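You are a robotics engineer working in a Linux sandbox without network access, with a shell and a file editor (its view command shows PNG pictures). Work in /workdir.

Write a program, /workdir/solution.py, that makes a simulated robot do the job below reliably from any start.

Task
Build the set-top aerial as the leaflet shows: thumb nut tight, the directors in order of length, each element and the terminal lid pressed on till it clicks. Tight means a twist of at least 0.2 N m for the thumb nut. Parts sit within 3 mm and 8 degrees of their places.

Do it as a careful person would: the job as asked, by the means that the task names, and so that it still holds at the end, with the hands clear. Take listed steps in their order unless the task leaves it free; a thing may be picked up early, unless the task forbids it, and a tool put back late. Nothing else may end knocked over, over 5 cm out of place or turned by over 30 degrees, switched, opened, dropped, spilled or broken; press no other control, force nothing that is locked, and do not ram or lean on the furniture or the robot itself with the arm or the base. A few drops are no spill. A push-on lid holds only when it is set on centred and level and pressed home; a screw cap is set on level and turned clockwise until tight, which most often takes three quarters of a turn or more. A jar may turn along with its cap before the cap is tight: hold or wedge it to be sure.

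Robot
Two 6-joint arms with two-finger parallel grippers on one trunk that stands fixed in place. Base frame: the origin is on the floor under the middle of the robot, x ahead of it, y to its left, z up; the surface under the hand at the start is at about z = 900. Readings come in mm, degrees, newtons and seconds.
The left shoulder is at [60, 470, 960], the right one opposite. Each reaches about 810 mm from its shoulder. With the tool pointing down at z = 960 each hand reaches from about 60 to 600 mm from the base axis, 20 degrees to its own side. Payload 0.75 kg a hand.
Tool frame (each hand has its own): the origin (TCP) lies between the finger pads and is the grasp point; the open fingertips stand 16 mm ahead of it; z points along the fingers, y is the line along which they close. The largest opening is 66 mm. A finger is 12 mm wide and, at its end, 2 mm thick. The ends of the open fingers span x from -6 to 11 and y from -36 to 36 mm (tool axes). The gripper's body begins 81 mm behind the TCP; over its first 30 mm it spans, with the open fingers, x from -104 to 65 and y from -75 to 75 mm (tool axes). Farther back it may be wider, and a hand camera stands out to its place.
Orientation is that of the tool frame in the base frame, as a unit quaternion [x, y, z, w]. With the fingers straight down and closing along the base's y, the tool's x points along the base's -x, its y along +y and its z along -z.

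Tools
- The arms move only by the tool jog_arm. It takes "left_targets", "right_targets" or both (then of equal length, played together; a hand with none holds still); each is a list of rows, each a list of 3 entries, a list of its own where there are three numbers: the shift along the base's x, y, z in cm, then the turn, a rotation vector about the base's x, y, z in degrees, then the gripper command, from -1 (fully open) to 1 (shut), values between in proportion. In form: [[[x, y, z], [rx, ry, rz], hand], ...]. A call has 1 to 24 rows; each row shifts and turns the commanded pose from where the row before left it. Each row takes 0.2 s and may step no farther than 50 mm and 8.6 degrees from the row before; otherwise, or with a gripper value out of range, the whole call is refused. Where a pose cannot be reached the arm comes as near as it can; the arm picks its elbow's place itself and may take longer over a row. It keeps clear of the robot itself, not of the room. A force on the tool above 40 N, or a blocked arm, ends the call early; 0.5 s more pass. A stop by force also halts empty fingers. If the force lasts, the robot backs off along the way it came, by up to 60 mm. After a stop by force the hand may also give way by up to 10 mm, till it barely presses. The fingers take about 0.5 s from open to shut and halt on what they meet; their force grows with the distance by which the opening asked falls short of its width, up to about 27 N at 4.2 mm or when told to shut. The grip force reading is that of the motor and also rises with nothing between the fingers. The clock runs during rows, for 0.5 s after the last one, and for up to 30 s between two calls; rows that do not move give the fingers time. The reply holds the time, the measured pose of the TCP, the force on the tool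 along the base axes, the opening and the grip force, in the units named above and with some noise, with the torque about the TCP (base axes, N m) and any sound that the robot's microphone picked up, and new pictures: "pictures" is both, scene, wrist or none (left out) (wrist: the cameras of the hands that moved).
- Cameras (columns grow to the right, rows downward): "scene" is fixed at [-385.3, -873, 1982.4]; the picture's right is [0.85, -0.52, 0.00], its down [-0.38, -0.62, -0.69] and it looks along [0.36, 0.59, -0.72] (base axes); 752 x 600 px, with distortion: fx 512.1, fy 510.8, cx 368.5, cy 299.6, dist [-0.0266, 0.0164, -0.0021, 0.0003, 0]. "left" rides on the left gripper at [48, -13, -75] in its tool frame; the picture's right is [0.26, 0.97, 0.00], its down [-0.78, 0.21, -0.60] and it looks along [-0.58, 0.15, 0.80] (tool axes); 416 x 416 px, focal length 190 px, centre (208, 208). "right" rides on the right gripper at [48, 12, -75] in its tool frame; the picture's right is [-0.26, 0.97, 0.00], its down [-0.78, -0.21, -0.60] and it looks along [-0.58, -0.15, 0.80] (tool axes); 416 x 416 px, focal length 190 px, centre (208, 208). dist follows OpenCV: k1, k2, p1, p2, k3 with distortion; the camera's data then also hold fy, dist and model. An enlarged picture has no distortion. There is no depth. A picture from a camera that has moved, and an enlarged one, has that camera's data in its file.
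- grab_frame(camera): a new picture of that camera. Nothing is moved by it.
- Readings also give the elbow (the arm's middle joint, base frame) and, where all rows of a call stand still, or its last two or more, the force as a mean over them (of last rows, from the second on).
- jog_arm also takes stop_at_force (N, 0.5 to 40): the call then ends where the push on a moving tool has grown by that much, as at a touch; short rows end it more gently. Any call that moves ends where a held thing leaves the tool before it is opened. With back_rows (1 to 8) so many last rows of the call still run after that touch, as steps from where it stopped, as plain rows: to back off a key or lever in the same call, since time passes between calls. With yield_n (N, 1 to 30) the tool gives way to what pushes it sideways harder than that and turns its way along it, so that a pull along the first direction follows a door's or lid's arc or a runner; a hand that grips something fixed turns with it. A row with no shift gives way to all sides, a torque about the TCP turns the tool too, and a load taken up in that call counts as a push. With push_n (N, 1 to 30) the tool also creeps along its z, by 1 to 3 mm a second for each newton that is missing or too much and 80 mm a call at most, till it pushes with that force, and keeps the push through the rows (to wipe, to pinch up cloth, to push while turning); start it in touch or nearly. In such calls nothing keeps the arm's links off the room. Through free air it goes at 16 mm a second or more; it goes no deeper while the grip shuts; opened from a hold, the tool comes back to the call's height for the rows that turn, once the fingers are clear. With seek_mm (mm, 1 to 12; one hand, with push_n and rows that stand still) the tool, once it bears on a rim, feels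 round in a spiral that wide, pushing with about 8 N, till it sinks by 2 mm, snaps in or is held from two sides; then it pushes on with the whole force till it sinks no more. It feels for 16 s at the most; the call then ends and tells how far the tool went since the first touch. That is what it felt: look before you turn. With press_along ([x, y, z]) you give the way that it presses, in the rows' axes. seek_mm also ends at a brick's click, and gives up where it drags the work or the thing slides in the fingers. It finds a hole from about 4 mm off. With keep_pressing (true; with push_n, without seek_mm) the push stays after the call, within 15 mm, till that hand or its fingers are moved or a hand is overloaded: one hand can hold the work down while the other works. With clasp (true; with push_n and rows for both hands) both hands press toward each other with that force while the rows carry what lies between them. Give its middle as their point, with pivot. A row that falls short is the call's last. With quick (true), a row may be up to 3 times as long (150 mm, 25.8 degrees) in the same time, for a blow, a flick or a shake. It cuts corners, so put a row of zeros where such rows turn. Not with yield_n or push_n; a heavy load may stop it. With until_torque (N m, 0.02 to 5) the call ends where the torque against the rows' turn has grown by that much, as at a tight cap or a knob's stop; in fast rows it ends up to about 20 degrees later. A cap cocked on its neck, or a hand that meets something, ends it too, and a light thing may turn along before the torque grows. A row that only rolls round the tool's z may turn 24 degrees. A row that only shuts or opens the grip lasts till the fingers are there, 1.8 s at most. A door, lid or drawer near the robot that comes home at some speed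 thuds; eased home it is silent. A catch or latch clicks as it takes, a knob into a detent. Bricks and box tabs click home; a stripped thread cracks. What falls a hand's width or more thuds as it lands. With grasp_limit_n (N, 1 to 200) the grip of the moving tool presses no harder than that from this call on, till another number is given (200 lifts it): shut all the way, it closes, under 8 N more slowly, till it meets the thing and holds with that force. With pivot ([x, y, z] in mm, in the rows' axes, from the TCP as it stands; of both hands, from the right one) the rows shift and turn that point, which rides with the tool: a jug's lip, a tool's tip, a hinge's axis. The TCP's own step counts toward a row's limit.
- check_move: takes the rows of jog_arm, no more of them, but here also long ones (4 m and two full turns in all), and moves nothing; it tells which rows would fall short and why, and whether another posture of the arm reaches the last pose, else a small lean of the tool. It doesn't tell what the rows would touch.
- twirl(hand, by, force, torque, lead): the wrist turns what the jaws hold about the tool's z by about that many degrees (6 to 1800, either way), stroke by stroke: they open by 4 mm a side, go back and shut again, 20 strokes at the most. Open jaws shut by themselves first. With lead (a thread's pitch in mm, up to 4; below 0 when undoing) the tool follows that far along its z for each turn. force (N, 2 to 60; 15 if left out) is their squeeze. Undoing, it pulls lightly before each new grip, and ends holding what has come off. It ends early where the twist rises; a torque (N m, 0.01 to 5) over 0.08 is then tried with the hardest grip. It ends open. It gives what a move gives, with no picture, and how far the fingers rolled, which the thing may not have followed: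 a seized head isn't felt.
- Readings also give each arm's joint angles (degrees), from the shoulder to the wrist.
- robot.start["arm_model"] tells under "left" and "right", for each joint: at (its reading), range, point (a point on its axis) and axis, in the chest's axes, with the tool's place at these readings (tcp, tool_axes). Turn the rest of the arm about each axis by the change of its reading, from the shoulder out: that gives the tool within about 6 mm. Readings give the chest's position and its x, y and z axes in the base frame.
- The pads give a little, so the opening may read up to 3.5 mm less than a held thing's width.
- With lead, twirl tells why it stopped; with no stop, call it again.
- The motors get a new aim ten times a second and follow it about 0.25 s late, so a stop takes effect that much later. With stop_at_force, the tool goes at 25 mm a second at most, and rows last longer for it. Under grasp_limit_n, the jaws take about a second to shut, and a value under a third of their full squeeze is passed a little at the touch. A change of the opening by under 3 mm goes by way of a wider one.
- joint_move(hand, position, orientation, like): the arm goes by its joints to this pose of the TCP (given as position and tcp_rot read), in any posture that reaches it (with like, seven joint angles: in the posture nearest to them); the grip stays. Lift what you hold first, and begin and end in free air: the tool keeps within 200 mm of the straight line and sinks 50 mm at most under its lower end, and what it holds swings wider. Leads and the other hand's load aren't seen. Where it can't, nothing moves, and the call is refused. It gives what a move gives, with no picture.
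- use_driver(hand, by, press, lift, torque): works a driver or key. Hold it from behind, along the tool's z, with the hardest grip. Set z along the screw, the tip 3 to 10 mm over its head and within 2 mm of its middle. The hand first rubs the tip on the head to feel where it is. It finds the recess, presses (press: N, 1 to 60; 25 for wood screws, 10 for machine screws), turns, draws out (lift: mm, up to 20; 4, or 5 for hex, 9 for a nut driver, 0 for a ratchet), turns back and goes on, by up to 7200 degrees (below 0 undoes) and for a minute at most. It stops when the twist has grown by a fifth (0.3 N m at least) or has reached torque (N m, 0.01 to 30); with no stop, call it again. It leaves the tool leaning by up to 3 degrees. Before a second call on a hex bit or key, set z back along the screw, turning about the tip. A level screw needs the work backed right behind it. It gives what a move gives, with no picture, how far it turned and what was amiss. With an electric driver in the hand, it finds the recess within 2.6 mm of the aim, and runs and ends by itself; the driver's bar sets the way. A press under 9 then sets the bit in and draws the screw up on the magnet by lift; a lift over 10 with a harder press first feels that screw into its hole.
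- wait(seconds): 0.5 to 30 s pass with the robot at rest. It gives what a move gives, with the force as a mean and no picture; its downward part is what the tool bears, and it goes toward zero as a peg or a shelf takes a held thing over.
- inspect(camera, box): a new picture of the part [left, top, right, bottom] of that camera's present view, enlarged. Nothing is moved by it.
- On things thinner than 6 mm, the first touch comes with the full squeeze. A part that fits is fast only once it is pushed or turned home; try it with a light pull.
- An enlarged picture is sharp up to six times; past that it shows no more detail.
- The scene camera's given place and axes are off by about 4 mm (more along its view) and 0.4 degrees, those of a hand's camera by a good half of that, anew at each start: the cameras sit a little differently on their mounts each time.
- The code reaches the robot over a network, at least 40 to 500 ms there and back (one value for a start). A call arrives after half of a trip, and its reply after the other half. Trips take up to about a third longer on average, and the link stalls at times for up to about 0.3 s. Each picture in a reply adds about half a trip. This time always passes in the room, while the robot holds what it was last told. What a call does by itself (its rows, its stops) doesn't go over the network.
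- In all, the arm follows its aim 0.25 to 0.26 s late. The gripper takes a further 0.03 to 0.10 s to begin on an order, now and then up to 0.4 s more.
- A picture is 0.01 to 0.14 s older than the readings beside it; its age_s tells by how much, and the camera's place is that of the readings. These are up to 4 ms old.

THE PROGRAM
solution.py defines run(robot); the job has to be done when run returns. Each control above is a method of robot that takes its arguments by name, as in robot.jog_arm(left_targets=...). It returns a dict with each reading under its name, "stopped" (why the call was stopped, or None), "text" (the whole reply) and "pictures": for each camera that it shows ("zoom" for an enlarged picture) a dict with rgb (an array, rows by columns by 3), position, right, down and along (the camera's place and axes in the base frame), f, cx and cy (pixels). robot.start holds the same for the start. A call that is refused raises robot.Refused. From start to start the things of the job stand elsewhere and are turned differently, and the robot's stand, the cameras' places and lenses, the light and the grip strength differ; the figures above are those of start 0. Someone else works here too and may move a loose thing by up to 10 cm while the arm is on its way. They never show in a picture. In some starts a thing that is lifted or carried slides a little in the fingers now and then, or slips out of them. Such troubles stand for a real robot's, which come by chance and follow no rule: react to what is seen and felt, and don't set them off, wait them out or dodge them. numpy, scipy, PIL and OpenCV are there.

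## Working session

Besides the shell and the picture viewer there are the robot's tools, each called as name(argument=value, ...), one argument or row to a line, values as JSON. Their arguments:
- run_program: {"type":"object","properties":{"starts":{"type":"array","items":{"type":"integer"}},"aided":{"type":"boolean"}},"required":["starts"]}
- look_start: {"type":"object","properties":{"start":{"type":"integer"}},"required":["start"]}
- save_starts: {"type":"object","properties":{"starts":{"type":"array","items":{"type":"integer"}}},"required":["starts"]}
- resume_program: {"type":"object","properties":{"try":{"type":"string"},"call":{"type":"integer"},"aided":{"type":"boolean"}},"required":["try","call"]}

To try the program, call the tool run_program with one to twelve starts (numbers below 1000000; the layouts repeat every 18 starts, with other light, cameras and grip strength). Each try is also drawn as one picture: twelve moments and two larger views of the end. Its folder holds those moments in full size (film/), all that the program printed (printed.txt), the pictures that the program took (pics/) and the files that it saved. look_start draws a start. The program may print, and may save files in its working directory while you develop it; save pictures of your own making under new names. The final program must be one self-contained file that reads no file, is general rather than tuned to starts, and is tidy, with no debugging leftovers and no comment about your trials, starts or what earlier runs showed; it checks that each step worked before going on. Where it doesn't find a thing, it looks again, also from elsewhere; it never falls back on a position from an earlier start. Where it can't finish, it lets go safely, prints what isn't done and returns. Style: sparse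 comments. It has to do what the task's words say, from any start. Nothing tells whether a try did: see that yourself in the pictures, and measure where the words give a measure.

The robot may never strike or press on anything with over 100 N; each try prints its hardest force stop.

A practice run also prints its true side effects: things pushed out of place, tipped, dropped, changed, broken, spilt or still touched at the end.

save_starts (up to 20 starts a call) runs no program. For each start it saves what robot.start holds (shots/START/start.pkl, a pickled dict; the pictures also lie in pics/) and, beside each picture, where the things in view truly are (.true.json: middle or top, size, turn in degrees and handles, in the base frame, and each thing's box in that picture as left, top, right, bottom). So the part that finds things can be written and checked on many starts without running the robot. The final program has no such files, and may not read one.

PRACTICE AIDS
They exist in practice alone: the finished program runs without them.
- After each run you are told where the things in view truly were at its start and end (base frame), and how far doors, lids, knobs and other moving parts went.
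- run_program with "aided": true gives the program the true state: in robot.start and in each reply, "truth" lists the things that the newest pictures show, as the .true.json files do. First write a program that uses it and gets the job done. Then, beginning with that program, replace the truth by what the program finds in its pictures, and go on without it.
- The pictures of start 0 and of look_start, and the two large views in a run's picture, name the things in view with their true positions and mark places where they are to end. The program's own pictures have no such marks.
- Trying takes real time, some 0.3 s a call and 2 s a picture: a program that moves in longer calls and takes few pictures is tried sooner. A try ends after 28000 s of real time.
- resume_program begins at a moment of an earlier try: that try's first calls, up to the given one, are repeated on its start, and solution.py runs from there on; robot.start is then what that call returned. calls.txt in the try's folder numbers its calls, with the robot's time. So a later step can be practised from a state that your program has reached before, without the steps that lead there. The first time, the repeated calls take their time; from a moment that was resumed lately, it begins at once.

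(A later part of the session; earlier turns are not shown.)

```bash
cd /workdir; cat src/l_handle.py src/m_site.py
```

```text
# ---------------------------------------------------------------- handling parts

RISES = {"foot": 0, "mast": 46, "boom": 46, "nut": 27}  # how far a part is lifted straight up from where it sits
TRIES = 6


def rise_of(body):
    return RISES.get(body.name, 24)


class Handler(Workplace):
    """Picks parts up, passes them from hand to hand and puts them down."""

    def reach_costs(self, body, places, obstacles, usable=True):
        """By arm, place and grasp: the cost of taking the part from that place, or of leaving it there."""
        grasps = Grasps(body.name, body.shape)
        usable = np.broadcast_to(usable, grasps.firm.shape)
        costs = np.full((2, len(places), len(usable)), np.inf)
        costs[:, :, usable] = [access(arm, places[:, None] @ grasps.tools[usable], grasps.widths[usable], obstacles,
                                      rise_of(body)) for arm in self.arms]
        return costs

    def pick_costs(self, body, obstacles):
        return self.reach_costs(body, body.pose[None], obstacles)[:, 0]

    def lying_on(self, body):
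        """The other bodies that the part would catch on when lifted."""
        way = (apply(body.pose, body.shape.cloud) + np.outer(np.arange(4, 40, 6), EZ)[:, None]).reshape(-1, 3)
        tree = cKDTree(way)
        return [other for other in self.others(body) if other.name in MARKS
                and tree.query(apply(other.pose, other.shape.cloud), distance_upper_bound=9)[0].min() < 6]

    def approach(self, arm, body, grasp, width):
        arm.opening = min(width + SLACK, FULL_OPENING)
        self.move(arm, body.pose @ grasp @ shift(z=-35))
        return self.zoom(arm, apply(body.pose @ grasp, FINGERTIP), np.clip(body.shape.high.max(), 35, 70))

    def close_on(self, arm, body, grasp, width):
        arm.settle(body.pose @ grasp @ shift(z=-20), 1.5)
        arm.settle(body.pose @ grasp, step=6)
        error = offset(inv(body.pose @ grasp) @ arm.tool, np.eye(4)) * (1, 0, 1, 0, 1, 0)
        arm.set_opening(0)
        if abs(arm.width + 0.7 - width) > 3:
            arm.set_opening(max(width, arm.width) + SLACK)
            arm.back_off()
            raise Trouble(f"the fingers missed the {body.name}")
        arm.take(body, inv(grasp @ nudged(np.eye(4), error)))

    def grip(self, arm, body, grasp, width):
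        """Takes hold of a loose part, after a last look that it is still there."""
        view, guess = self.approach(arm, body, grasp, width), body.at(body.local)
        fit([guess], [view, *body.supports], self.others(body), (4, 2, 1.5), leeway=(4, 4, 4, 1.5, 1.5, 3))
        if guess.supports.get(view, 0) < 0.4 * body.support:
            raise Trouble(f"the {body.name} is not where it was")
        body.local, body.supports = guess.local, {}
        self.close_on(arm, body, grasp, width)

    def feel(self, body, views):
        """Finds how a held part sits: it may have slid or swung between the fingers."""
        pivot, down = pose(FINGERTIP - 5 * EZ), unit(-body.holder.tool[2, :3] * (1, 0, 1) + 0.3 * EZ)
        tries = []
        for turns, slides in (((0, 7, -7, 16, -16), (0, 6, 12)), (np.r_[-84:-20:12, 24:90:12], (0, 7))):
            for turn, slide in itertools.product(turns, slides):
                guess = body.at(pose(slide * down) @ pivot @ spin(1, turn) @ inv(pivot) @ body.local)
                fit([guess], views, self.others(body), (4, 2, 1.2), leeway=(5, 1.5, 5, 1.5, 3 * len(views), 1.5))
                change = offset(guess.local @ inv(body.local) @ pivot, pivot) * (1.5, 1.5, 1.5, 1, 1, 1)
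                guess.score = guess.support - min(norm(change) / 90, 0.25) / len(views) ** 2
                tries.append(guess)
            if best(tries).support > SURE or len(views) < 2:
                break
        body.adopt(best(tries))

    def meeting(self, body, wanted):
        """A pose in the air for the giving hand, and the grasp with which the other hand takes the part there."""
        grasps, giver, obstacles = Grasps(body.name, body.shape), body.holder, self.obstacles()
        taker = self.other(giver)
        room = gaps(grasps.balls, grasps.bulk(inv(body.local), giver.width)).min(1)
        wanted = np.where(room > -3, wanted + np.exp(-room / 8), np.inf)
        options = np.argsort(wanted)[:min(40, np.isfinite(wanted).sum())]
        x, y, z, yaw, tilt, roll = CHANCE.uniform((280, -160, 1010, 0, 0, 0), (480, 160, 1200, 360, 100, 360), (9000, 6)).T
        tools = pose(np.c_[x, y, z]) @ fingers_down(yaw, tilt) @ spin(2, roll)
        tools = tools[(giver.margin(tools) > 3) & (self.room.inset((tools @ body.local)[:, :3, 3]) > 70)]
        takes = (tools @ body.local)[:, None] @ grasps.tools[options]
        cost = (strain(giver, tools) + strain(giver, tools @ shift(z=-35)) + tools[:, 2, 3] / 200)[:, None]
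        cost = (cost + strain(taker, takes) + strain(taker, takes @ shift(z=-35))) / 2 + wanted[options]
        for i, j in zip(*np.unravel_index(np.argsort(cost, None)[:min(1500, np.isfinite(cost).sum())], cost.shape)):
            way, hand = takes[i, j] @ pose(np.outer((0, 35), -EZ)), hand_balls(grasps.widths[options[j]] + SLACK)
            giving = arm_balls(giver, giver.ik(tools[i]), hand_balls(giver.width))
            if (obstacles.spare(giver, tools[i][None], cargo_of(giver))[0] > 15
                    and obstacles.spare(taker, way, hand).min() > 15
                    and gaps(arm_balls(taker, taker.ik(way), hand), giving).min() > 2):
                return tools[i], options[j]
        raise NoWay(f"the hands cannot pass the {body.name}")

    def hand_over(self, body, wanted):
        grasps, giver = Grasps(body.name, body.shape), body.holder
        taker, (tool, index) = self.other(giver), self.meeting(body, wanted)
        self.move(giver, tool)
        own = self.zoom(giver, heart(body), 80)
        self.feel(body, [own, self.look(heart(body), 90, [own], 30, [body])])
        view = self.approach(taker, body, grasps.tools[index], grasps.widths[index])
        self.feel(body, [view, self.zoom(giver, heart(body), 60)])
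        self.close_on(taker, body, grasps.tools[index], grasps.widths[index])
        giver.let_go()
        giver.back_off()
        return index

    def pick_up(self, body, onward):
        grasps = Grasps(body.name, body.shape)
        total = self.pick_costs(body, self.obstacles(body)) + onward
        if not np.isfinite(total.min()):
            raise NoGrasp(f"no grasp serves for the {body.name}")
        side, index = np.unravel_index(total.argmin(), total.shape)
        arm = self.arms[side]
        self.grip(arm, body, grasps.tools[index], grasps.widths[index])
        arm.follow(arm.line(shift(z=rise_of(body) + 4) @ arm.tool, 8))
        return index

    def fetch(self, body, places):
        """Takes a fresh grasp of a part, one with a finite cost at the places, and returns its index."""
        grasps = Grasps(body.name, body.shape)
        onward = grasps.relayed(places)
        wanted = onward + grasps.costs + self.whims(onward.shape)
        index = None if body.holder else self.pick_up(body, wanted)
        while True:
            side = self.arms.index(body.holder)
            if index is not None and places[side, index] <= onward[side, index]:
                return index
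            index = self.hand_over(body, wanted[1 - side])

    def whims(self, shape):
        """After setbacks, chance has a say in the choices, so that a failed way is not just repeated."""
        return CHANCE.uniform(0, 0.5 * self.setbacks + 1e-6, shape)

    def carry(self, body, places):
        """Brings a held part over the handiest of the places, and returns that place's index."""
        arm = body.holder
        cost = access(arm, places @ inv(body.local), arm.width, self.obstacles(), rise_of(body), tolerance=3)
        if not np.isfinite(cost.min()):
            raise NoWay(f"the {body.name} sits badly in the fingers")
        self.move(arm, shift(z=rise_of(body)) @ places[cost.argmin()] @ inv(body.local))
        return cost.argmin()

    def free_spots(self, body, obstacles, count=60):
        """Poses in which the part stands clear on the table or on a board's plate."""
        shape, here = body.shape, np.r_[body.pose[:2, 3], heading(body.pose[:3, 0])]
        x, y, yaw = np.r_[CHANCE.uniform((250, -700, 0), (560, 700, 360), (2500, 3)),
                          here + CHANCE.normal(size=(500, 3)) * (50, 150, 15)].T
        spots = pose(np.c_[x, y, 0 * x + TABLE - shape.low[2]]) @ spin(2, yaw)
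        for board in map(self.bodies.get, BOARDS):
            inside = np.abs(apply(inv(board.pose), spots[:, :3, 3])[:, :2]) < board.shape.high[:2] - 25
            spots[inside.all(1), 2, 3] += FLOORS[1] * (body.name != "boom")
        inset = self.room.inset(apply(spots, shape.corners))
        spots = spots[(inset.min(1) > 15) & (self.room.inset(spots[:, :3, 3]) > 40)]
        spots = spots[np.min([norm(spots[:, :2, 3] - arm.shoulder[:2]) for arm in self.arms], 0) < 600]
        for balls in (shape.balls[::7], shape.balls):
            spots = spots[obstacles.clearance(placed(shift(z=16) @ spots, balls)).min(1, initial=FAR) > 13]
        return CHANCE.permutation(spots)[:count]

    def put_down(self, body, spots):
        arm = body.holder
        spot = spots[self.carry(body, spots)]
        self.feel(body, [self.zoom(arm, apply(arm.tool, FINGERTIP), 80)])
        arm.settle(shift(z=10) @ spot @ inv(body.local), 1.5)
        arm.follow(arm.line(shift(z=-1.5) @ spot @ inv(body.local), 3), free=False)
        arm.let_go()
        arm.back_off()

    def move_aside(self, body, ghosts, onward):
        """Stands a part on a free spot, clear of the ghosts, from which it can go on at the onward costs."""
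        grasps, obstacles = Grasps(body.name, body.shape), self.obstacles(body, extra=ghosts)
        spots = self.free_spots(body, obstacles)
        if not len(spots):
            raise NoWay(f"no free spot for the {body.name}")
        there = self.reach_costs(body, spots, obstacles, grasps.firm | (body.name == "boom") & (grasps.tools[:, 2, 2] < -0.6))
        there += (np.minimum((there + (grasps.costs + onward)[:, None]).min((0, 2)), 12)
                  + 2 * np.exp(-self.room.inset(spots[:, :3, 3]) / 40))[:, None]
        index = self.fetch(body, there.min(1))
        cost = there[self.arms.index(body.holder), :, index]
        self.put_down(body, spots[cost <= cost.min() + 0.5])

    def empty_hands(self, keep):
        """Sets down what the hands hold: upright if the grasp allows it, else as it hangs."""
        for arm in self.arms:
            if arm.held and not any(arm.held is thing for thing in keep):
                body, obstacles = arm.held, self.obstacles()
                spots = self.free_spots(body, obstacles, 200)
                if not np.isfinite(access(arm, spots @ inv(body.local), arm.width, obstacles, rise_of(body))).any():
                    hanging = fingers_down() @ pose(R=body.local[:3, :3])
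                    bulk = np.r_[body.shape.corners, apply(inv(body.local), FINGERTIP + 3 * EZ)[None]]
                    spots = shift(z=body.shape.low[2] - apply(hanging, bulk)[:, 2].min()) @ spots @ hanging
                    spots = spots[obstacles.clearance(placed(spots, body.shape.balls)).min(1) > -2]
                self.put_down(body, spots)

    def withdraw(self):
        """Draws the hands back from whatever they are close to."""
        for arm in self.arms:
            if self.obstacles(beside=self.other(arm)).clearance(balls_of(arm)).min() > 10:
                continue
            if arm.held and arm.held.name != "foot":
                arm.follow(arm.line(shift(z=rise_of(arm.held)) @ arm.tool, 6))
            else:
                arm.let_go()
                arm.back_off()

    def persist(self, step, *arguments):
        """Does a step, starting over after each setback, and after every other one with empty hands."""
        for setbacks in range(TRIES):
            try:
                self.setbacks = setbacks
                if setbacks:
                    self.withdraw()
                self.empty_hands(arguments if setbacks % 2 else ())
                return step(*arguments)
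            except Trouble as trouble:
                if setbacks == TRIES - 1:
                    raise
                print(f"Trying again: {trouble}.")


# ---------------------------------------------------------------- a place to build

MOVING_ASIDE = 2.5  # the cost of standing a part elsewhere first


def screwing_pose(arm, nut, turn=0.0):
    """The hand straight over the nut, with the fingertips low on its head."""
    place = nut[..., :3, 3] + 22.5 * EZ
    return pose(place) @ fingers_down(heading(place - arm.shoulder) + turn)


def sliding_way(start, site, timing=1.0, count=25):
    way, share = offset(site, start)[..., None, :], np.linspace(0, 1, count)
    turn = heading(start[:3, 0]) + ((way[..., 5] + 90) % 180 - 90) * share ** timing
    return pose(np.r_[start[:2, 3], TABLE] + way[..., :3] * np.outer(share, (1, 1, 0))) @ spin(2, turn)


def swept(body, way):
    """Whether the foot, or the hand that slides it, would come near a body on this way."""
    local = apply(inv(way), apply(body.pose, thinned(body.shape.cloud, 20)))[..., :2]
    return norm(np.maximum(np.abs(local) - (98, 30), 0)).min((-1, -2)) < (70 if body.name == "mast" else 43)


class SitePlanner(Handler):
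    """Slides the foot to where the arms reach every seat, and clears what would be in the way there."""

    def ghosts(self, site, before=None):
        """The aerial as it will stand when a given part's turn has come."""
        poses = layout(site)
        return [self.bodies[name].at(poses[name]) for name in itertools.takewhile(lambda name: name != before, poses)]

    def seat_costs(self, body, seat, obstacles):
        return self.reach_costs(body, alike(body.name, seat), obstacles, Grasps(body.name, body.shape).firm).min(1)

    def onward_costs(self, body, site):
        obstacles = Obstacles(self.room, self.ghosts(site, body.name))
        return Grasps(body.name, body.shape).relayed(self.seat_costs(body, layout(site)[body.name], obstacles))

    def among(self, *bodies):
        return Obstacles(self.room, [*map(self.bodies.get, BOARDS), *bodies])

    def site_costs(self, sites, holding):
        """A rough measure of the work and the risk of building at each site, given the costs of holding the parts."""
        foot, poses = self.bodies["foot"], layout(sites)
        way = sliding_way(foot.pose, sites, count=5)
        cost = 2 * np.min([strain(arm, shift(z=40) @ screwing_pose(arm, poses["nut"])) for arm in self.arms], 0)
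        cost += np.sqrt(norm(offset(way[:, -1], way[:, 0]))) / 8
        cost += np.maximum(5 - self.room.inset(apply(sites, foot.shape.corners)).min(1), 0) / 10
        for name in SEATS:
            body = self.bodies[name]
            grasps = Grasps(name, body.shape)
            tools = alike(name, poses[name])[:, ::1 + 3 * (name == "nut"), None] @ grasps.tools[grasps.firm]
            seating = np.stack([strain(arm, shift(z=rise_of(body)) @ tools).min(1) for arm in self.arms], 1)
            cost += (seating + np.minimum(holding[name] + grasps.costs, 9)[:, grasps.firm]).min((1, 2))
            beside = norm(np.maximum(np.abs(apply(inv(poses["boom"]), heart(body))[:, :2]) - (215, 0), 0))
            shaded = np.clip((130 - beside) / 60, 0, 1) * (name not in ("mast", "boom"))
            cost += MOVING_ASIDE * np.maximum(swept(body, way), shaded) * {"boom": 2, "reflector": 5}.get(name, 1)
            cost += np.clip(1 - self.room.inset(poses[name][:, :3, 3]) / 60, 0, 1.5)
        return cost

    def choose_site(self):
        """The foot's pose to build at, and the way to slide it there."""
        foot, fixed = self.bodies["foot"], self.among()
        rim = foot.shape.balls[foot.shape.balls[:, 2] < 9][::2]
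        x, y, yaw = np.array(list(itertools.product(range(260, 570, 15), range(-500, 420, 20), range(0, 360, 15)))).T
        sites = np.r_[alike("foot", foot.pose), pose(np.c_[x, y, 0 * x + TABLE]) @ spin(2, yaw)]
        nuts = sites @ layout(np.eye(4))["nut"]
        sites = sites[np.max([arm.margin(screwing_pose(arm, nuts)) for arm in self.arms], 0) > 0]
        for balls in (rim[::16], rim[::4], rim):
            sites = sites[self.room.inset(apply(sites, balls[:, :3])).min(1) > -45]
            sites = sites[fixed.clearance(placed(sites, balls), floor=0).min(1) > 6]
        holding = {name: Grasps(name, self.bodies[name].shape).relayed(self.pick_costs(self.bodies[name], fixed))
                   for name in SEATS}
        cost = np.concatenate([[], *(self.site_costs(sites[i:i + 200], holding) for i in range(0, len(sites), 200))])
        for site in sites[np.argsort(cost)[:np.isfinite(cost).sum()]]:
            if min(self.room.clutter(apply(ghost.pose, ghost.shape.corners)).min() for ghost in self.ghosts(site)[1:]) < 25:
                continue
            for timing in (1, 0.4, 2.5):
                way = sliding_way(foot.pose, site, timing)
                clearance = fixed.clearance(placed(way, rim), floor=0).min(1)
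                if clearance.min() > min(3, clearance[0] - 2) and all(
                        np.isfinite(self.onward_costs(self.bodies[name], site)).any() for name in SEATS):
                    return site, way
        raise Trouble("there is no place to build the aerial")

    def clear(self, body, site, way=()):
        self.locate(body)
        for other in self.lying_on(body):
            if body not in self.lying_on(other):
                self.clear(other, site, way)
        ghosts = self.ghosts(site, body.name) + [self.bodies["foot"].at(where) for where in way[::3]]
        self.move_aside(body, ghosts, self.onward_costs(body, site))

    def in_the_way(self, body, site, way):
        onward = self.onward_costs(body, site) + Grasps(body.name, body.shape).costs
        now, later = ((self.pick_costs(body, self.among(*ghosts)) + onward).min()
                      for ghosts in ([], self.ghosts(site, body.name)))
        return later >= now + MOVING_ASIDE or swept(body, way) or body in self.lying_on(self.bodies["boom"])

    def slide(self, way):
        """Drags the foot by its socket as far along the way as one grasp allows, and returns the rest of the way."""
        foot = self.bodies["foot"]
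        grasps = Grasps("foot", foot.shape)
        way = way @ spin(2, 180 * (angle(way[0, :3, 0], foot.pose[:3, 0]) > 90))
        costs = self.reach_costs(foot, way, self.obstacles(foot))
        stretch = np.isfinite(np.cumsum(costs, 1))
        merit = stretch.sum(1) - np.where(stretch, costs, 0).max(1) - self.whims(costs[:, 0].shape)
        side, index = np.unravel_index(merit.argmax(), merit.shape)
        arm, count = self.arms[side], stretch[side, :, index].sum()
        if count < 2:
            raise NoGrasp("no grasp serves for the foot")
        self.rest(self.other(arm))
        self.grip(arm, foot, grasps.tools[index], grasps.widths[index])
        tools = way[:count] @ inv(levelled(foot.pose, TABLE)) @ arm.tool
        arm.follow(arm.ik(tools), free=False)
        aim = tools[-1]
        for _ in range(4):
            lag = offset(tools[-1], arm.tool) * (1, 1, 0, 0, 0, 1)
            aim = nudged(aim, lag * min(0.9, 12 / norm(lag)))
            if norm(lag) > 4:
                arm.follow(arm.line(aim)[-1:], free=False)
        for _ in range(2):
            arm.push((0, 0, 0))
        arm.let_go()
        arm.back_off()
        return way[count - 1:]

    def set_foot(self):
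        foot = self.bodies["foot"]
        site, way = self.choose_site()
        for body in map(self.bodies.get, (*MARKS, "boom")):
            if self.in_the_way(body, site, way):
                self.persist(self.clear, body, site, way)
        for slides in range(6):
            self.locate(foot)
            foot.local = foot.local @ spin(2, 180 * (angle(site[:3, 0], foot.pose[:3, 0]) > 90))
            if norm(offset(foot.pose, site) * (1, 1, 0, 0, 0, 2)) < 8 + 4 * slides:
                return
            if len(way) < 2 or norm(offset(foot.pose, way[0])[:2]) > 15:
                way = sliding_way(foot.pose, site)
            way = self.slide(way)
        raise Trouble("the foot is not in its place")
```

```bash
cd /workdir; cat src/d_shape.py src/e_parts.py src/i_room.py; cat dev/drive.py dev/use dev/lg
```

```text
# ---------------------------------------------------------------- shapes

CONTOUR, RIM, ROD, CREASE = 1.0, 0.9, 0.7, 0.4


def block(*sides):
    """Corners of a box; each side is a centred length or a span."""
    return np.array(list(itertools.product(*[(-s / 2, s / 2) if np.isscalar(s) else s for s in sides])), float)


def ring(radius, count, *heights, start=0.0):
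    turns = np.radians(start + np.arange(count) * 360 / count)
    return np.array([(radius * np.cos(t), radius * np.sin(t), z) for z in heights for t in turns])


def frame(width, depth, z, x=0.0):
    return np.array([(x + i * width / 2, j * depth / 2, z) for i, j in ((1, 1), (-1, 1), (-1, -1), (1, -1))])


def between(a, b, step):
    count = max(1, int(norm(b - a) / step + 0.47))
    return a + (b - a) * (np.arange(count)[:, None] + 0.5) / count


def thinned(points, step):
    return points[np.unique(np.floor(points / step), axis=0, return_index=True)[1]]


class Shape:
    """Convex solids (paint, corners, edge rounding), rods (paint, end, end, radius) and level rims of holes."""

    def __init__(self, solids, rods=(), rims=(), step=2.5):
        self.step, self.planes, self.corners, edges, skin = step, [], [], [], []
        for paint, corners, rounding in solids:
            hull = self.add_solid(paint, corners, skin)
            normals, creases = hull.equations[:, :3], {}
            for face, neighbours in enumerate(hull.neighbors):
                for other in neighbours[normals[neighbours] @ normals[face] < 0.995]:
                    creases[tuple(np.intersect1d(hull.simplices[face], hull.simplices[other]))] = normals[[face, other]]
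            for (i, j), (m, n) in sorted(creases.items()):
                inset = rounding * (m + n) / (1 + m @ n)
                edges += [(p - inset, unit(corners[j] - corners[i]), m, n, rounding, PAINTS[paint])
                          for p in between(corners[i], corners[j], step)]
        for paint, a, b, radius in rods:
            a, b = np.array(a, float), np.array(b, float)
            section = ring(radius, 8, 0) @ swing(EZ, b - a).T
            self.add_solid(paint, np.r_[a + section, b + section], skin)
            edges += [(p, unit(b - a), 0 * a, 0 * a, radius, PAINTS[paint]) for p in between(a, b, 1.5 * step)]
        for rim in rims:
            edges += [(p, unit(b - a), EZ, EZ, 0, PAINTS[solids[0][0]])
                      for a, b in zip(rim, np.roll(rim, 1, 0)) for p in between(a, b, 2)]
        self.planes, self.corners = np.array(self.planes), np.concatenate(self.corners)
        edges = [np.array(column, float) for column in zip(*edges)]
        self.edges = self.uncovered(edges, edges[4])
        self.skin, self.normals, self.paints = self.uncovered([np.concatenate(column) for column in zip(*skin)])
        self.low, self.high = self.corners.min(0), self.corners.max(0)
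        self.cloud = thinned(np.r_[self.corners, self.edges[0], self.skin], step + 1)
        self.balls = np.pad(thinned(np.r_[self.corners, self.edges[0]], 9), ((0, 0), (0, 1)), constant_values=0.5)

    def add_solid(self, paint, corners, skin):
        hull, chance = ConvexHull(corners), np.random.default_rng(0)
        self.planes.append(np.resize(np.unique(hull.equations.round(5) + 0, axis=0), (26, 4)))
        self.corners.append(corners)
        triangles = corners[hull.simplices]
        areas = np.cumsum(norm(np.cross(triangles[:, 1] - triangles[:, 0], triangles[:, 2] - triangles[:, 0]))) / 2
        faces = np.searchsorted(areas, np.arange(0, areas[-1], 1.5 * self.step ** 2))
        points = np.einsum("nk,nki->ni", chance.dirichlet((1, 1, 1), len(faces)), triangles[faces])
        skin.append((points + 0.1 * hull.equations[faces, :3], hull.equations[faces, :3], [PAINTS[paint]] * len(faces)))
        return hull

    def uncovered(self, columns, depth=0):
        free = self.distance(columns[0]) > -0.05 - depth
        return [column[free] for column in columns]

    def heights(self, points):
        flat = self.planes.reshape(-1, 4)
        return (points @ flat[:, :3].T + flat[:, 3]).reshape(points.shape[:-1] + self.planes.shape[:2])

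    def distance(self, points):
        return self.heights(points).max(-1).min(-1)

    def hides(self, points, eye, grow=-0.5):
        """Which lines of sight from the eye to the points cross the shape."""
        start, end = self.heights(points) - grow, self.heights(eye) - grow
        cut = start / (start - end + 1e-9)
        enter = np.where(start > 0, np.where(end > 0, 2, cut), 0).max(-1)
        return (enter < np.where((end > 0) & (start <= 0), cut, 1).min(-1)).any(-1)

    def outline(self, eye):
        """Edge points as seen from the eye(s), their directions, and their kinds, which are also their weights."""
        points, along, m, n, radius, _ = self.edges
        sight = unit(eye[..., None, :] - points)
        a, b, bend = np.sum(m * sight, -1), np.sum(n * sight, -1), np.sum(m * n, -1)
        across = unit(np.cross(along, sight))
        outward = np.where(np.sum(across * (m + n), -1) < 0, -1, 1)[..., None]
        kind = np.select([norm(m) + 0 * a == 0, a * b <= 0, np.minimum(a, b) < 0.2, bend > 0.999, bend < 0.75],
                         [ROD, CONTOUR, 0, RIM, CREASE])
        bulge = np.select([kind[..., None] == ROD, kind[..., None] == CONTOUR], [sight, across * outward], unit(m + n))
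        return points + radius[:, None] * bulge, along * outward, kind


# ---------------------------------------------------------------- the parts

STUD_HOLE = -50.0
DIRECTORS = {"red": 188, "orange": 179, "yellow": 170, "green": 161, "blue": 152, "purple": 143, "white": 134}
HOLES = dict(zip(["reflector", "dipole", *DIRECTORS], (-210, -148, -92, -8, 36, 80, 124, 168, 211)))
SEATS = {  # in the leaflet's order: what each part goes on, and where
    "mast": ("foot", shift(z=12)), "boom": ("mast", shift(-STUD_HOLE, 0, 94.7)), "nut": ("mast", shift(z=109.7)),
    **{name: ("boom", shift(HOLES[name], 0, 15)) for name in ("reflector", "dipole")}, "lid": ("dipole", shift(z=22)),
    **{name: ("boom", shift(HOLES[name], 0, 15)) for name in DIRECTORS}}


def layout(site):
    """Where every part ends if the foot stands at the site(s)."""
    poses = {"foot": site}
    for name, (host, seat) in SEATS.items():
        poses[name] = poses[host] @ seat
    return poses


def alike(name, where):
    """The poses in which a part looks and fits the same."""
    return where[..., None, :, :] @ spin(2, np.arange(0, 360, {"boom": 360, "nut": 30}.get(name, 180)))


def cheeks(paint, length=18, root=0.0, tip=-7.5):
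    section = [(7.9, root), (11.9, root), (11.9, tip), (9.6, tip), (7.9, tip + 0.22 * (root - tip))]
    return [(paint, np.array([(x * length / 2, s * y, z) for x in (-1, 1) for y, z in section]), 0) for s in (-1, 1)]


def element(paint, height, solids, rods, rims=()):
    saddle = [(paint, block(18, 23.8, (0, height)), 1), *cheeks(paint)]
    return Shape(saddle + solids, [(paint, (0, 0, -9), (0, 0, 1), 2.25), *rods], rims)


def part_shapes():
    plate = np.array([p + (i * 98.4, j * 30.4, 0) for i in (-1, 1) for j in (-1, 1) for p in ring(31, 16, 2, 11.8)
                      if min(p[0] * i, p[1] * j) > -0.1])
    bend = np.array([(11 * np.cos(t), 101.5 + 11 * np.sin(t), 8.2) for t in np.linspace(0, np.pi, 5)])
    loop = np.r_[bend, bend * (-1, -1, 1)]
    shapes = {
        "foot": Shape([("slate", plate, 0), ("black", block(37.9, 31.8, (11.8, 46)), 0)],
                      rims=[frame(25.5, 19.6, 46)], step=4),
        "mast": Shape([("tube", block(19.6, 13.6, (0, 89)), 0), ("black", block(39.7, 23.8, (88, 94.7)), 0),
                       *cheeks("black", 39.7, 94.7, 103)], [("metal", (0, 0, 94), (0, 0, 126), 3)]),
        "boom": Shape([("metal", block(449, 15, (0, 15)), 0), ("red", block((-231.7, -224.5), 15, (0, 15)), 0),
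                       ("black", block((224.5, 231.7), 15, (0, 15)), 0)],
                      rims=[frame(9, 9, 15, STUD_HOLE)] + [frame(7.8, 7.8, 15, x) for x in HOLES.values()], step=4),
        "nut": Shape([("brass", ring(12.85, 12, 5.3, 15), 0), ("brass", ring(7.5, 12, 0, 6), 0)],
                     rims=[ring(3.5, 12, 15)], step=2),
        "reflector": element("black", 14, [("black", block(11.8, 17.6, (2, 70)), 1)],
                             [("metal", (0, -130, z), (0, 130, z), 3) for z in (7.3, 35.5, 63)]),
        "dipole": element("white", 6, [("white", block(32, 42, (4.6, 22)), 0)],
                          [("metal", a, b, 2.5) for a, b in zip(loop, np.roll(loop, 1, 0))], [frame(27.5, 37.4, 22)]),
        "lid": Shape([("grey", block(33.8, 43.8, (0, 10)), 1.5), ("grey", block(27, 36.5, (-6, 1)), 0)]),
        "director board": Shape([("wood", block(250, 200, (0, 8)), 0), ("wood", block(244, 14, (8, 24)), 0)],
                                rims=[frame(6, 6, 24, 36 * i) for i in range(-3, 4)], step=4.5),
        "fittings board": Shape([("wood", block(200, 280, (0, 8)), 0), ("wood", block((0, 98), 14, (8, 24)), 0),
                                 ("wood", block((-83, -37), (55, 95), (8, 30)), 0)],
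                                rims=[frame(21, 15, 30, -60) + 75 * EY], step=4.5),
    }
    for paint, length in DIRECTORS.items():
        shapes[paint] = element(paint, 14, [], [("metal", (0, -length / 2, 7), (0, length / 2, 7), 2.5)])
    return shapes


# ---------------------------------------------------------------- keeping clear

FINGER_BALLS = np.array([(x, y + radius, z, radius) for xs, y, z, radius in [
    ((-0.5, 3.5, 7.5), 0, 15, 1.2), ((-1.5, 3, 7.7), 0.3, 10.5, 2.1), ((-2.8, 2.5, 7.7), 0.8, 4.5, 3),
    ((-3.5, 7.5), 1.7, -4, 4.4), ((-6.5, 7.5), 3, -16, 6.2), ((-9.5, 9.5), 4.5, -31, 8.5),
    ((-11, 11), 6.3, -48, 11), ((-8, 8), 7, -68, 11)] for x in xs])
PALM_BALLS = np.array([(x, y, -94, 18) for x in (-15, 15) for y in (-62, -33, 33, 62)] + [
    (0, 0, -112, 36), (0, 0, -150, 38), (0, 0, -195, 45), (-45, 0, -120, 33), (-75, 0, -120, 34), (45, 0, -92, 27)])
PLATFORM_FRONT, PLATFORM_TOP = 190.0, 960.0
FAR = 45.0


def hand_balls(opening):
    """Balls (x, y, z, radius) that fill the hand, in the tool frame."""
    finger = FINGER_BALLS + (0, opening / 2, 0, 0)
    return np.r_[finger, finger * (1, -1, 1, 1), PALM_BALLS]


def placed(T, balls):
    centres = apply(T, balls[:, :3])
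    return np.concatenate([centres, np.broadcast_to(balls[:, 3:], centres.shape[:-1] + (1,))], -1)


def arm_balls(arm, q, cargo):
    """The balls that ride with the tool, then those of the arm's links, for joint angles q."""
    elbow, wrist, tool = forward(q, arm.shoulder, arm.side)
    link = np.outer(np.arange(-300, -40, 50), (0, 0, 1, 0)) + (0, 0, 0, 42)
    return np.concatenate([placed(tool, cargo), placed(wrist, link), placed(elbow, link[2:] - (60, 0, 0, 0))], -2)


def cargo_of(arm):
    held = placed(arm.held.local, arm.held.shape.balls) if arm.held else np.zeros((0, 4))
    return np.r_[hand_balls(max(arm.width, arm.opening)), held]


def gaps(balls, others):
    """Each ball's distance to the nearest of the others."""
    flat = balls.reshape(-1, 4)
    return ((cdist(flat[:, :3], others[:, :3]) - others[:, 3]).min(1) - flat[:, 3]).reshape(balls.shape[:-1])


class Room:
    """The table's front edge, and the distance to everything on the table that is no part of the job."""

    STEP, HEIGHT = 10, 250

    def __init__(self, ground, edge, bodies, views):
        self.edge, skip = edge, self.STEP // ground.STEP
        grid, taken = ground.grid[::skip, ::skip], ground.covered(edge, bodies, 30)[::skip, ::skip]
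        taken = ndimage.binary_fill_holes(ndimage.grey_closing(taken.astype(np.uint8), 6))
        heights = taken * np.minimum(80 + 25 * ndimage.distance_transform_edt(taken), self.HEIGHT)
        for cap in self.bottle_caps(views):
            heights[norm(grid[..., :2] - cap[:2]) < 36] = cap[2] + 15 - TABLE
        self.field = ndimage.distance_transform_edt(np.arange(0, 350, self.STEP) >= heights[..., None], self.STEP) - 3

    def bottle_caps(self, views):
        """A clear bottle shows only as a coloured cap that hangs in the air."""
        low, high = np.r_[WORK_LOW[:2], TABLE + 140], np.r_[620, WORK_HIGH[1], TABLE + self.HEIGHT]
        votes = Votes(views, [PAINTS["warm"], PAINTS["cool"]], low, high, 8)
        sure = (votes.shares.sum(-1) > 0.55) & (votes.witnesses > 2)
        labels, _ = ndimage.label(sure, np.ones((3, 3, 3)))
        return [votes.grid[box][sure[box]].mean(0) for box in ndimage.find_objects(labels) if sure[box].sum() > 30]

    def inset(self, points):
        """How far points lie behind the table's front edge."""
        return (points - self.edge[:3, 3]) @ self.edge[:3, 0]

    def clutter(self, points):
        cells = np.moveaxis(points - np.r_[WORK_LOW[:2], TABLE], -1, 0) / self.STEP
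        platform = np.maximum(points[..., 0] - PLATFORM_FRONT, points[..., 2] - PLATFORM_TOP)
        pole = norm(points[..., :2]) - 80
        return np.minimum.reduce([ndimage.map_coordinates(self.field, cells, order=1, mode="nearest"), platform, pole])


class Obstacles:
    """The room, some bodies and some balls, as they stand at one moment."""

    def __init__(self, room, bodies, balls=()):
        self.room, self.balls = room, balls
        self.solids = [(body.shape, inv(body.pose)) for body in bodies]
        skins = [apply(body.pose, body.shape.cloud) for body in bodies]
        self.owners = np.repeat(np.arange(len(skins)), [len(skin) for skin in skins])
        self.tree = cKDTree(np.concatenate(skins))

    def from_bodies(self, points):
        distance, nearest = self.tree.query(points, distance_upper_bound=2 * FAR, eps=0.05)
        close = np.nonzero(distance < 8)[0]
        owners = self.owners[nearest[close]]
        for owner in np.unique(owners):
            (shape, back), index = self.solids[owner], close[owners == owner]
            distance[index] = shape.distance(apply(back, points[index]))
        return distance

    def clearance(self, balls, floor=TABLE):
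        """Each ball's distance to the nearest obstacle."""
        flat = balls.reshape(-1, 4)
        points = flat[:, :3]
        free = np.minimum.reduce([self.from_bodies(points), self.room.clutter(points) - 6, points[:, 2] - floor])
        free -= flat[:, 3]
        if len(self.balls):
            near = np.all((points > self.balls[:, :3].min(0) - 140) & (points < self.balls[:, :3].max(0) + 140), 1)
            free[near] = np.minimum(free[near], gaps(flat[near], self.balls))
        return np.minimum(free, FAR).reshape(balls.shape[:-1])

    def spare(self, arm, tools, cargo):
        """The clearance of each tool pose beyond what is wanted: more for the bulky parts than for the fingertips."""
        spare, reached = np.full(tools.shape[:-2], -99.0), arm.margin(tools) > 0
        if reached.any():
            balls = arm_balls(arm, arm.ik(tools[reached]), cargo)
            spare[reached] = (self.clearance(balls) - np.minimum(0.35 * balls[..., 3], 7)).min(-1)
        return spare


class Route:
    """Joint angles to pass through, so that the arm and what it holds stay clear on the way to a goal."""

    MARGIN = 22.0
    LEVERS = np.array([1, 1, 0.8, 0.4, 0.4, 0.3])

    def __init__(self, arm, goal, obstacles):
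        self.arm, self.obstacles, self.cargo = arm, obstacles, cargo_of(arm)
        self.ends = np.array([arm.q, arm.ik(goal)])
        self.end_balls = arm_balls(arm, self.ends, self.cargo)
        self.end_clearance = obstacles.clearance(self.end_balls)
        self.end_inset = obstacles.room.inset(arm.fk(self.ends)[:, :3, 3]).min()

    def free(self, q, growth):
        balls = arm_balls(self.arm, q, self.cargo)
        away = norm(balls[:, None, :, :3] - self.end_balls[..., :3])
        wanted = np.minimum((0.8 * self.end_clearance - 1.5 + growth * away).min(1), self.MARGIN)
        wanted = np.minimum(wanted, (self.end_clearance - 1 + growth * away).min(1))
        over_table = self.obstacles.room.inset(balls[:, 0, :3]) > min(self.end_inset - 15, 50)
        return np.all(self.obstacles.clearance(balls) >= wanted, 1) & (over_table | (not self.arm.held))

    def passable(self, a, b, growth):
        rough = arm_balls(self.arm, np.linspace(a, b, 6), self.cargo[::3])
        steps = np.linspace(a, b, 3 + int(norm(np.diff(rough, axis=0)).sum(0).max() / 9))[1:-1]
        return self.free(steps[::6], growth).all() and self.free(steps, growth).all()

    def stations(self, count):
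        """Places to pass through: above and behind both ends, and scattered between them."""
        tools = self.arm.fk(self.ends)
        near = [self.arm.ik(shift(z=up) @ tools @ shift(z=-back))
                for up, back in ((30, 0), (70, 0), (120, 0), (170, 0), (0, 40), (0, 90), (60, 60))]
        near += [self.ends - (0, lean, -bend, 0, 0, 0) for lean, bend in ((10, 0), (22, 0), (15, 15), (30, 20))]
        near = np.concatenate(near)
        near = near[np.isfinite(near).all(1)]
        a, b = near[CHANCE.integers(len(near), size=(2, count))]
        scatter = CHANCE.normal(size=(count, 6)) / self.LEVERS * CHANCE.uniform(0, 5 + count / 30, (count, 1))
        q = np.r_[near, a + (b - a) * np.clip(CHANCE.uniform(-0.7, 1.2, (count, 6)), 0, 1) + scatter]
        return q[np.all((q > JOINT_LOW + 3) & (q < JOINT_HIGH - 3), 1)]

    def find(self):
        if self.passable(*self.ends, 0.15):
            return self.ends[1:]
        for count, growth in ((60, 0.15), (250, 0.08), (500, 0.03)):
            nodes = self.stations(count)
            nodes = np.r_[self.ends, nodes[self.free(nodes, growth)]]
            lengths = cdist(nodes * self.LEVERS, nodes * self.LEVERS) + 12
            for _ in range(count):
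                before = dijkstra(lengths, indices=0, return_predecessors=True)[1]
                chain = [1]
                while chain[0] > 0:
                    chain.insert(0, before[chain[0]])
                if chain[0] < 0:
                    break
                legs = (leg for leg in zip(chain, chain[1:]) if not self.passable(*nodes[list(leg)], growth))
                blocked = next(legs, None)
                if blocked is None:
                    return nodes[chain[1:]]
                lengths[blocked] = lengths[blocked[::-1]] = np.inf
                lengths[list(blocked)] += 3
        raise NoWay(f"no free way for the {self.arm.name} arm")
"""development wrapper: logging, truth comparison, checkpoints"""
import os; os.environ['OMP_NUM_THREADS']=os.environ['OPENBLAS_NUM_THREADS']='1'
import sys,time,pickle,traceback,resource,json
from core import *
import core
from rec import Rec
cv2.setNumThreads(1)
np.set_printoptions(precision=1,suppress=True,linewidth=200)
NM={'aerial foot':'foot','thumb nut':'nut','terminal lid':'lid','lid':'cap'}; LEN={v:k for k,v in DIRECTORS.items()}
def tname(t): return LEN.get(int(max(t['size'])),'?') if t['name']=='director' else NM.get(t['name'],t['name'])
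def ps(T): return 'None' if T is None else f'({T[0,3]:.1f} {T[1,3]:.1f} {T[2,3]:.1f} y{heading(T[:3,0]):.0f} t{angle(T[:3,2],EZ):.1f})'
def short(a):
    if isinstance(a,(Body,Arm)): return a.name
    if isinstance(a,np.ndarray): return ps(a) if a.shape==(4,4) else str(a) if a.size<7 else f'<{a.shape}>'
    if isinstance(a,View): return f'v{getattr(a,"n","")}'
    if isinstance(a,(list,tuple)): return '['+' '.join(map(short,a[:5]))+']'
    if isinstance(a,float): return f'{a:.2f}'
    return getattr(a,'__name__',str(a))[:30]
LOGGED='survey locate examine grip close_on feel hand_over meeting fetch carry put_down move_aside withdraw persist choose_site clear slide set_foot track review find_aerial watch line_up lower press insert press_again twist twist_home tighten rest'.split()
def state(b):
    return dict(arms=[{k:(getattr(a,k) if k!='held' else a.held and a.held.name) for k in('errors','slack','command','opening','held','held_width','table_tone')} for a in b.arms],
      bodies={n:(x.local,x.support) for n,x in b.bodies.items()},room=b.room,fitted=[x.name for x in b.fitted],tight=b.tight,sounds=b.sounds,pops_mended=b.pops_mended)
def restore(b,s):
    for n,(l,su) in s['bodies'].items(): b.bodies[n].local,b.bodies[n].support=l,su
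    for a,d in zip(b.arms,s['arms']):
        a.__dict__.update(d)
        if a.held: a.held=b.bodies[a.held]; a.held.holder=a
    b.room,b.tight,b.sounds,b.pops_mended=s['room'],s['tight'],s['sounds'],s['pops_mended']; b.fitted=[b.bodies[n] for n in s['fitted']]
def instrument(cls,P,truth=lambda b:'',ck=None,names=LOGGED,case=None):
    depth=[0]
    def wrap(name):
        f=getattr(cls,name)
        def g(self,*a,**k):
            quiet=name in('feel','track','twist','rest','meeting','watch'); t=time.process_time()
            if name=='persist' and depth[0]==0 and ck: ck(self,'_'.join(map(short,a)))
            head=' '*depth[0]+name+' '+' '.join(map(short,a))
            if not quiet: P('>'+head)
            if case and name in('feel','track','examine','locate','grip'): case(self,name,a)
            depth[0]+=1
            try: r=f(self,*a,**k)
            except Trouble as e: P('!'+head,'::',e); raise
            finally: depth[0]-=1
            b=next((x for x in a if isinstance(x,Body)),None); t=time.process_time()-t
            info=f'{ps(b.pose)} s{b.support:.2f} {truth(b)}' if b is not None and b.local is not None and name in('feel','track','examine','watch','lower','press','grip','put_down','insert') else ''
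            if info or r is not None or t>2 or quiet: P('<'+head,'->',short(r) if r is not None else '',info,f'{t:.0f}s'*(t>2))
            if name=='survey':
                for b in self.bodies.values(): P('  =',b.name,ps(b.local),f'{b.support:.2f}',truth(b))
            return r
        g.__name__=name; setattr(cls,name,g)
    for n in names:
        if hasattr(cls,n): wrap(n)
LIMIT=2700
def drive(robot,resume=None,until=None):
    s=pickle.load(open(resume,'rb')) if resume else None
    r=Rec(robot,s['n'] if s else 0,s and s['last']); known={}
    if s: r.start={**s['start'],**{k:v for k,v in r.last.items() if k not in('pictures','arm_model')}}
    first=s['start'] if s else dict(robot.start); pickle.dump(first,open('start.pkl','wb'))
    def truth(b):
        if b.name not in known or b.local is None: return ''
        t,n=known[b.name]; c=np.array([*t['centre'][:2],np.mean(t['foot_top_z'])])
        return f"[true{'' if n==r.n else ' old'} d{b.middle-c} y{t['yaw']:.0f} t{t['tilt']:.1f}]"
    call=Rig.call
    def logged(self,c,**k):
        try: return call(self,c,**k)
        finally:
            for t in self.state.pop('truth',None) or (): known[tname(t)]=t,r.n
    Rig.call=logged
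    init=View.__init__
    def vinit(self,arm,p): init(self,arm,p); self.n=p.get('call')
    View.__init__=vinit
    class Stop(Exception): pass
    def ck(b,label):
        if label.startswith(('mend','rest')): return
        pickle.dump({**state(b),'n':r.n,'last':{k:v for k,v in r.last.items() if k!='pictures'},'start':first},open(f'ck_{r.n}_{label}.pkl','wb'))
        r.P(f'== {label} call {r.n} time {b.state["time"]:.0f} real {time.time()-r.t0:.0f} cpu {time.process_time():.0f}')
        if until and label.endswith(until): raise Stop
    cases=open('cases.pkl','wb')
    def case(b,name,a):
        pickle.dump((r.n,name,[x.name if hasattr(x,'name') else [v.n for v in x] if isinstance(x,list) else x for x in a],{**state(b),'room':None},{k:v for k,v in r.last.items() if k not in('pictures','arm_model','text')},dict(known)),cases); cases.flush()
        if time.time()-r.t0>LIMIT: print('CUT'); raise Stop
    instrument(Builder,r.P,truth,ck,case=case)
    if s:
        Builder.survey=lambda self:restore(self,s)
        if 'set_foot' not in resume: Builder.set_foot=lambda self:'tighten' in resume and self.tighten()
    try: core.run(r)
    except Stop: pass
    except Exception: r.P(traceback.format_exc()); print(traceback.format_exc()[-900:])
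    print(f'calls {r.n} real {time.time()-r.t0:.0f} cpu {time.process_time():.0f} mem {resource.getrusage(0).ru_maxrss>>10}')
#!/bin/sh
# use [checkpoint|-] [until]
cd /workdir; python dev/build.py
R=None; [ -n "$1" ] && [ "$1" != - ] && R="'$(realpath $1)'"
U=None; [ -n "$2" ] && U="'$2'"
cat > solution.py <<X
import sys; sys.path.insert(0,'/workdir/dev')
from drive import drive
def run(robot): drive(robot,$R,$U)
X
#!/bin/sh
# lg run [from] [to] [all]
R=$(ls -d /workdir/runs/$1* | tail -1)
awk -v a=${2:-0} -v b=${3:-99999} -v all=${4:-0} '/^#/{n=substr($1,2)+0} n>=a&&n<=b{ if($0~/^#/){ if(all&&$2!~/grab|insp/ || $0~/heard|the /) print } else if($0!~/^< *rest|^> *(examine|carry|persist|line_up|lower|press |close_on|review)|^< *(carry|meeting|locate|persist|fetch|grip|move_aside|clear|set_foot|line_up)/) print n,$0}' $R/log.txt | sed 's/jog_ //; s/  */ /g; s/true //; s/<([0-9, ]*)>//g' | cut -c1-170
```

```bash
cd /workdir; for s in 0 1 4 7; do echo S$s; grep '^==' runs/024_start$s/log.txt; done; grep -n '^! \|^!' runs/024_start1/log.txt | head -30
```

```text
S0
== set_foot call 51 time 101 real 250 cpu 45
== fit_part_mast call 97 time 225 real 425 cpu 76
== fit_part_boom call 128 time 279 real 472 cpu 79
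== fit_part_nut call 166 time 359 real 545 cpu 84
== tighten call 193 time 411 real 587 cpu 87
== fit_part_reflector call 328 time 697 real 888 cpu 90
== fit_part_dipole call 359 time 754 real 939 cpu 93
== fit_part_lid call 392 time 821 real 1007 cpu 100
== fit_part_red call 426 time 890 real 1070 cpu 104
== fit_part_orange call 490 time 1004 real 1180 cpu 108
== fit_part_yellow call 539 time 1107 real 1285 cpu 112
== fit_part_green call 592 time 1201 real 1391 cpu 116
S1
== set_foot call 43 time 48 real 225 cpu 46
== fit_part_mast call 150 time 300 real 503 cpu 88
== fit_part_boom call 191 time 380 real 577 cpu 91
== fit_part_nut call 225 time 440 real 634 cpu 95
== tighten call 331 time 602 real 842 cpu 104
== fit_part_reflector call 503 time 918 real 1150 cpu 107
S4
== set_foot call 52 time 100 real 243 cpu 49
== fit_part_mast call 114 time 234 real 427 cpu 76
== fit_part_boom call 147 time 282 real 474 cpu 79
== fit_part_nut call 237 time 451 real 675 cpu 93
== tighten call 267 time 498 real 729 cpu 95
== fit_part_reflector call 382 time 754 real 999 cpu 99
== fit_part_dipole call 424 time 819 real 1070 cpu 104
== fit_part_lid call 459 time 886 real 1141 cpu 110
== fit_part_red call 522 time 998 real 1269 cpu 117
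== fit_part_orange call 574 time 1096 real 1381 cpu 123
S7
== set_foot call 52 time 109 real 269 cpu 51
== fit_part_mast call 179 time 389 real 554 cpu 91
== fit_part_boom call 248 time 534 real 695 cpu 96
== fit_part_nut call 290 time 626 real 794 cpu 99
== tighten call 333 time 695 real 863 cpu 103
== fit_part_reflector call 447 time 981 real 1120 cpu 106
== fit_part_dipole call 688 time 1516 real 1773 cpu 154
== fit_part_lid call 771 time 1648 real 2000 cpu 168
162:!      grip right nut (2.3 2.3 21.0 y-135 t180.0) 24.80 :: the nut is not where it was
163:!     fetch nut <(2, 168)> :: the nut is not where it was
164:!    move_aside nut [foot mast boom foot foot] <(2, 168)> :: the nut is not where it was
165:!   clear nut (395.0 -120.0 900.0 y45 t0.0) <(25, 4, 4)> :: the nut is not where it was
986:! insert reflector :: the reflector does not go onto its seat
1099:!  line_up reflector 0 :: the reflector does not line up with its seat
1100:! insert reflector :: the reflector does not line up with its seat
1132:!   fetch lid <(2, 112)> :: no grasp serves for the lid
1133:!  move_aside lid [foot mast boom nut reflector] <(2, 112)> :: no grasp serves for the lid
1134:! clear lid (394.7 -119.2 898.8 y44 t0.2) :: no grasp serves for the lid
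1154:!   fetch lid <(2, 112)> :: no grasp serves for the lid
1155:!  move_aside lid [foot mast boom nut reflector] <(2, 112)> :: no grasp serves for the lid
1156:! clear lid (394.7 -119.2 898.8 y44 t0.2) :: no grasp serves for the lid
1176:!   fetch lid <(2, 112)> :: no grasp serves for the lid
1177:!  move_aside lid [foot mast boom nut reflector] <(2, 112)> :: no grasp serves for the lid
1178:! clear lid (394.7 -119.2 898.8 y44 t0.2) :: no grasp serves for the lid
1197:!   fetch lid <(2, 112)> :: no grasp serves for the lid
1198:!  move_aside lid [foot mast boom nut reflector] <(2, 112)> :: no grasp serves for the lid
1199:! clear lid (394.7 -119.2 898.8 y44 t0.2) :: no grasp serves for the lid
1200:!persist fit_part reflector :: no grasp serves for the lid
```

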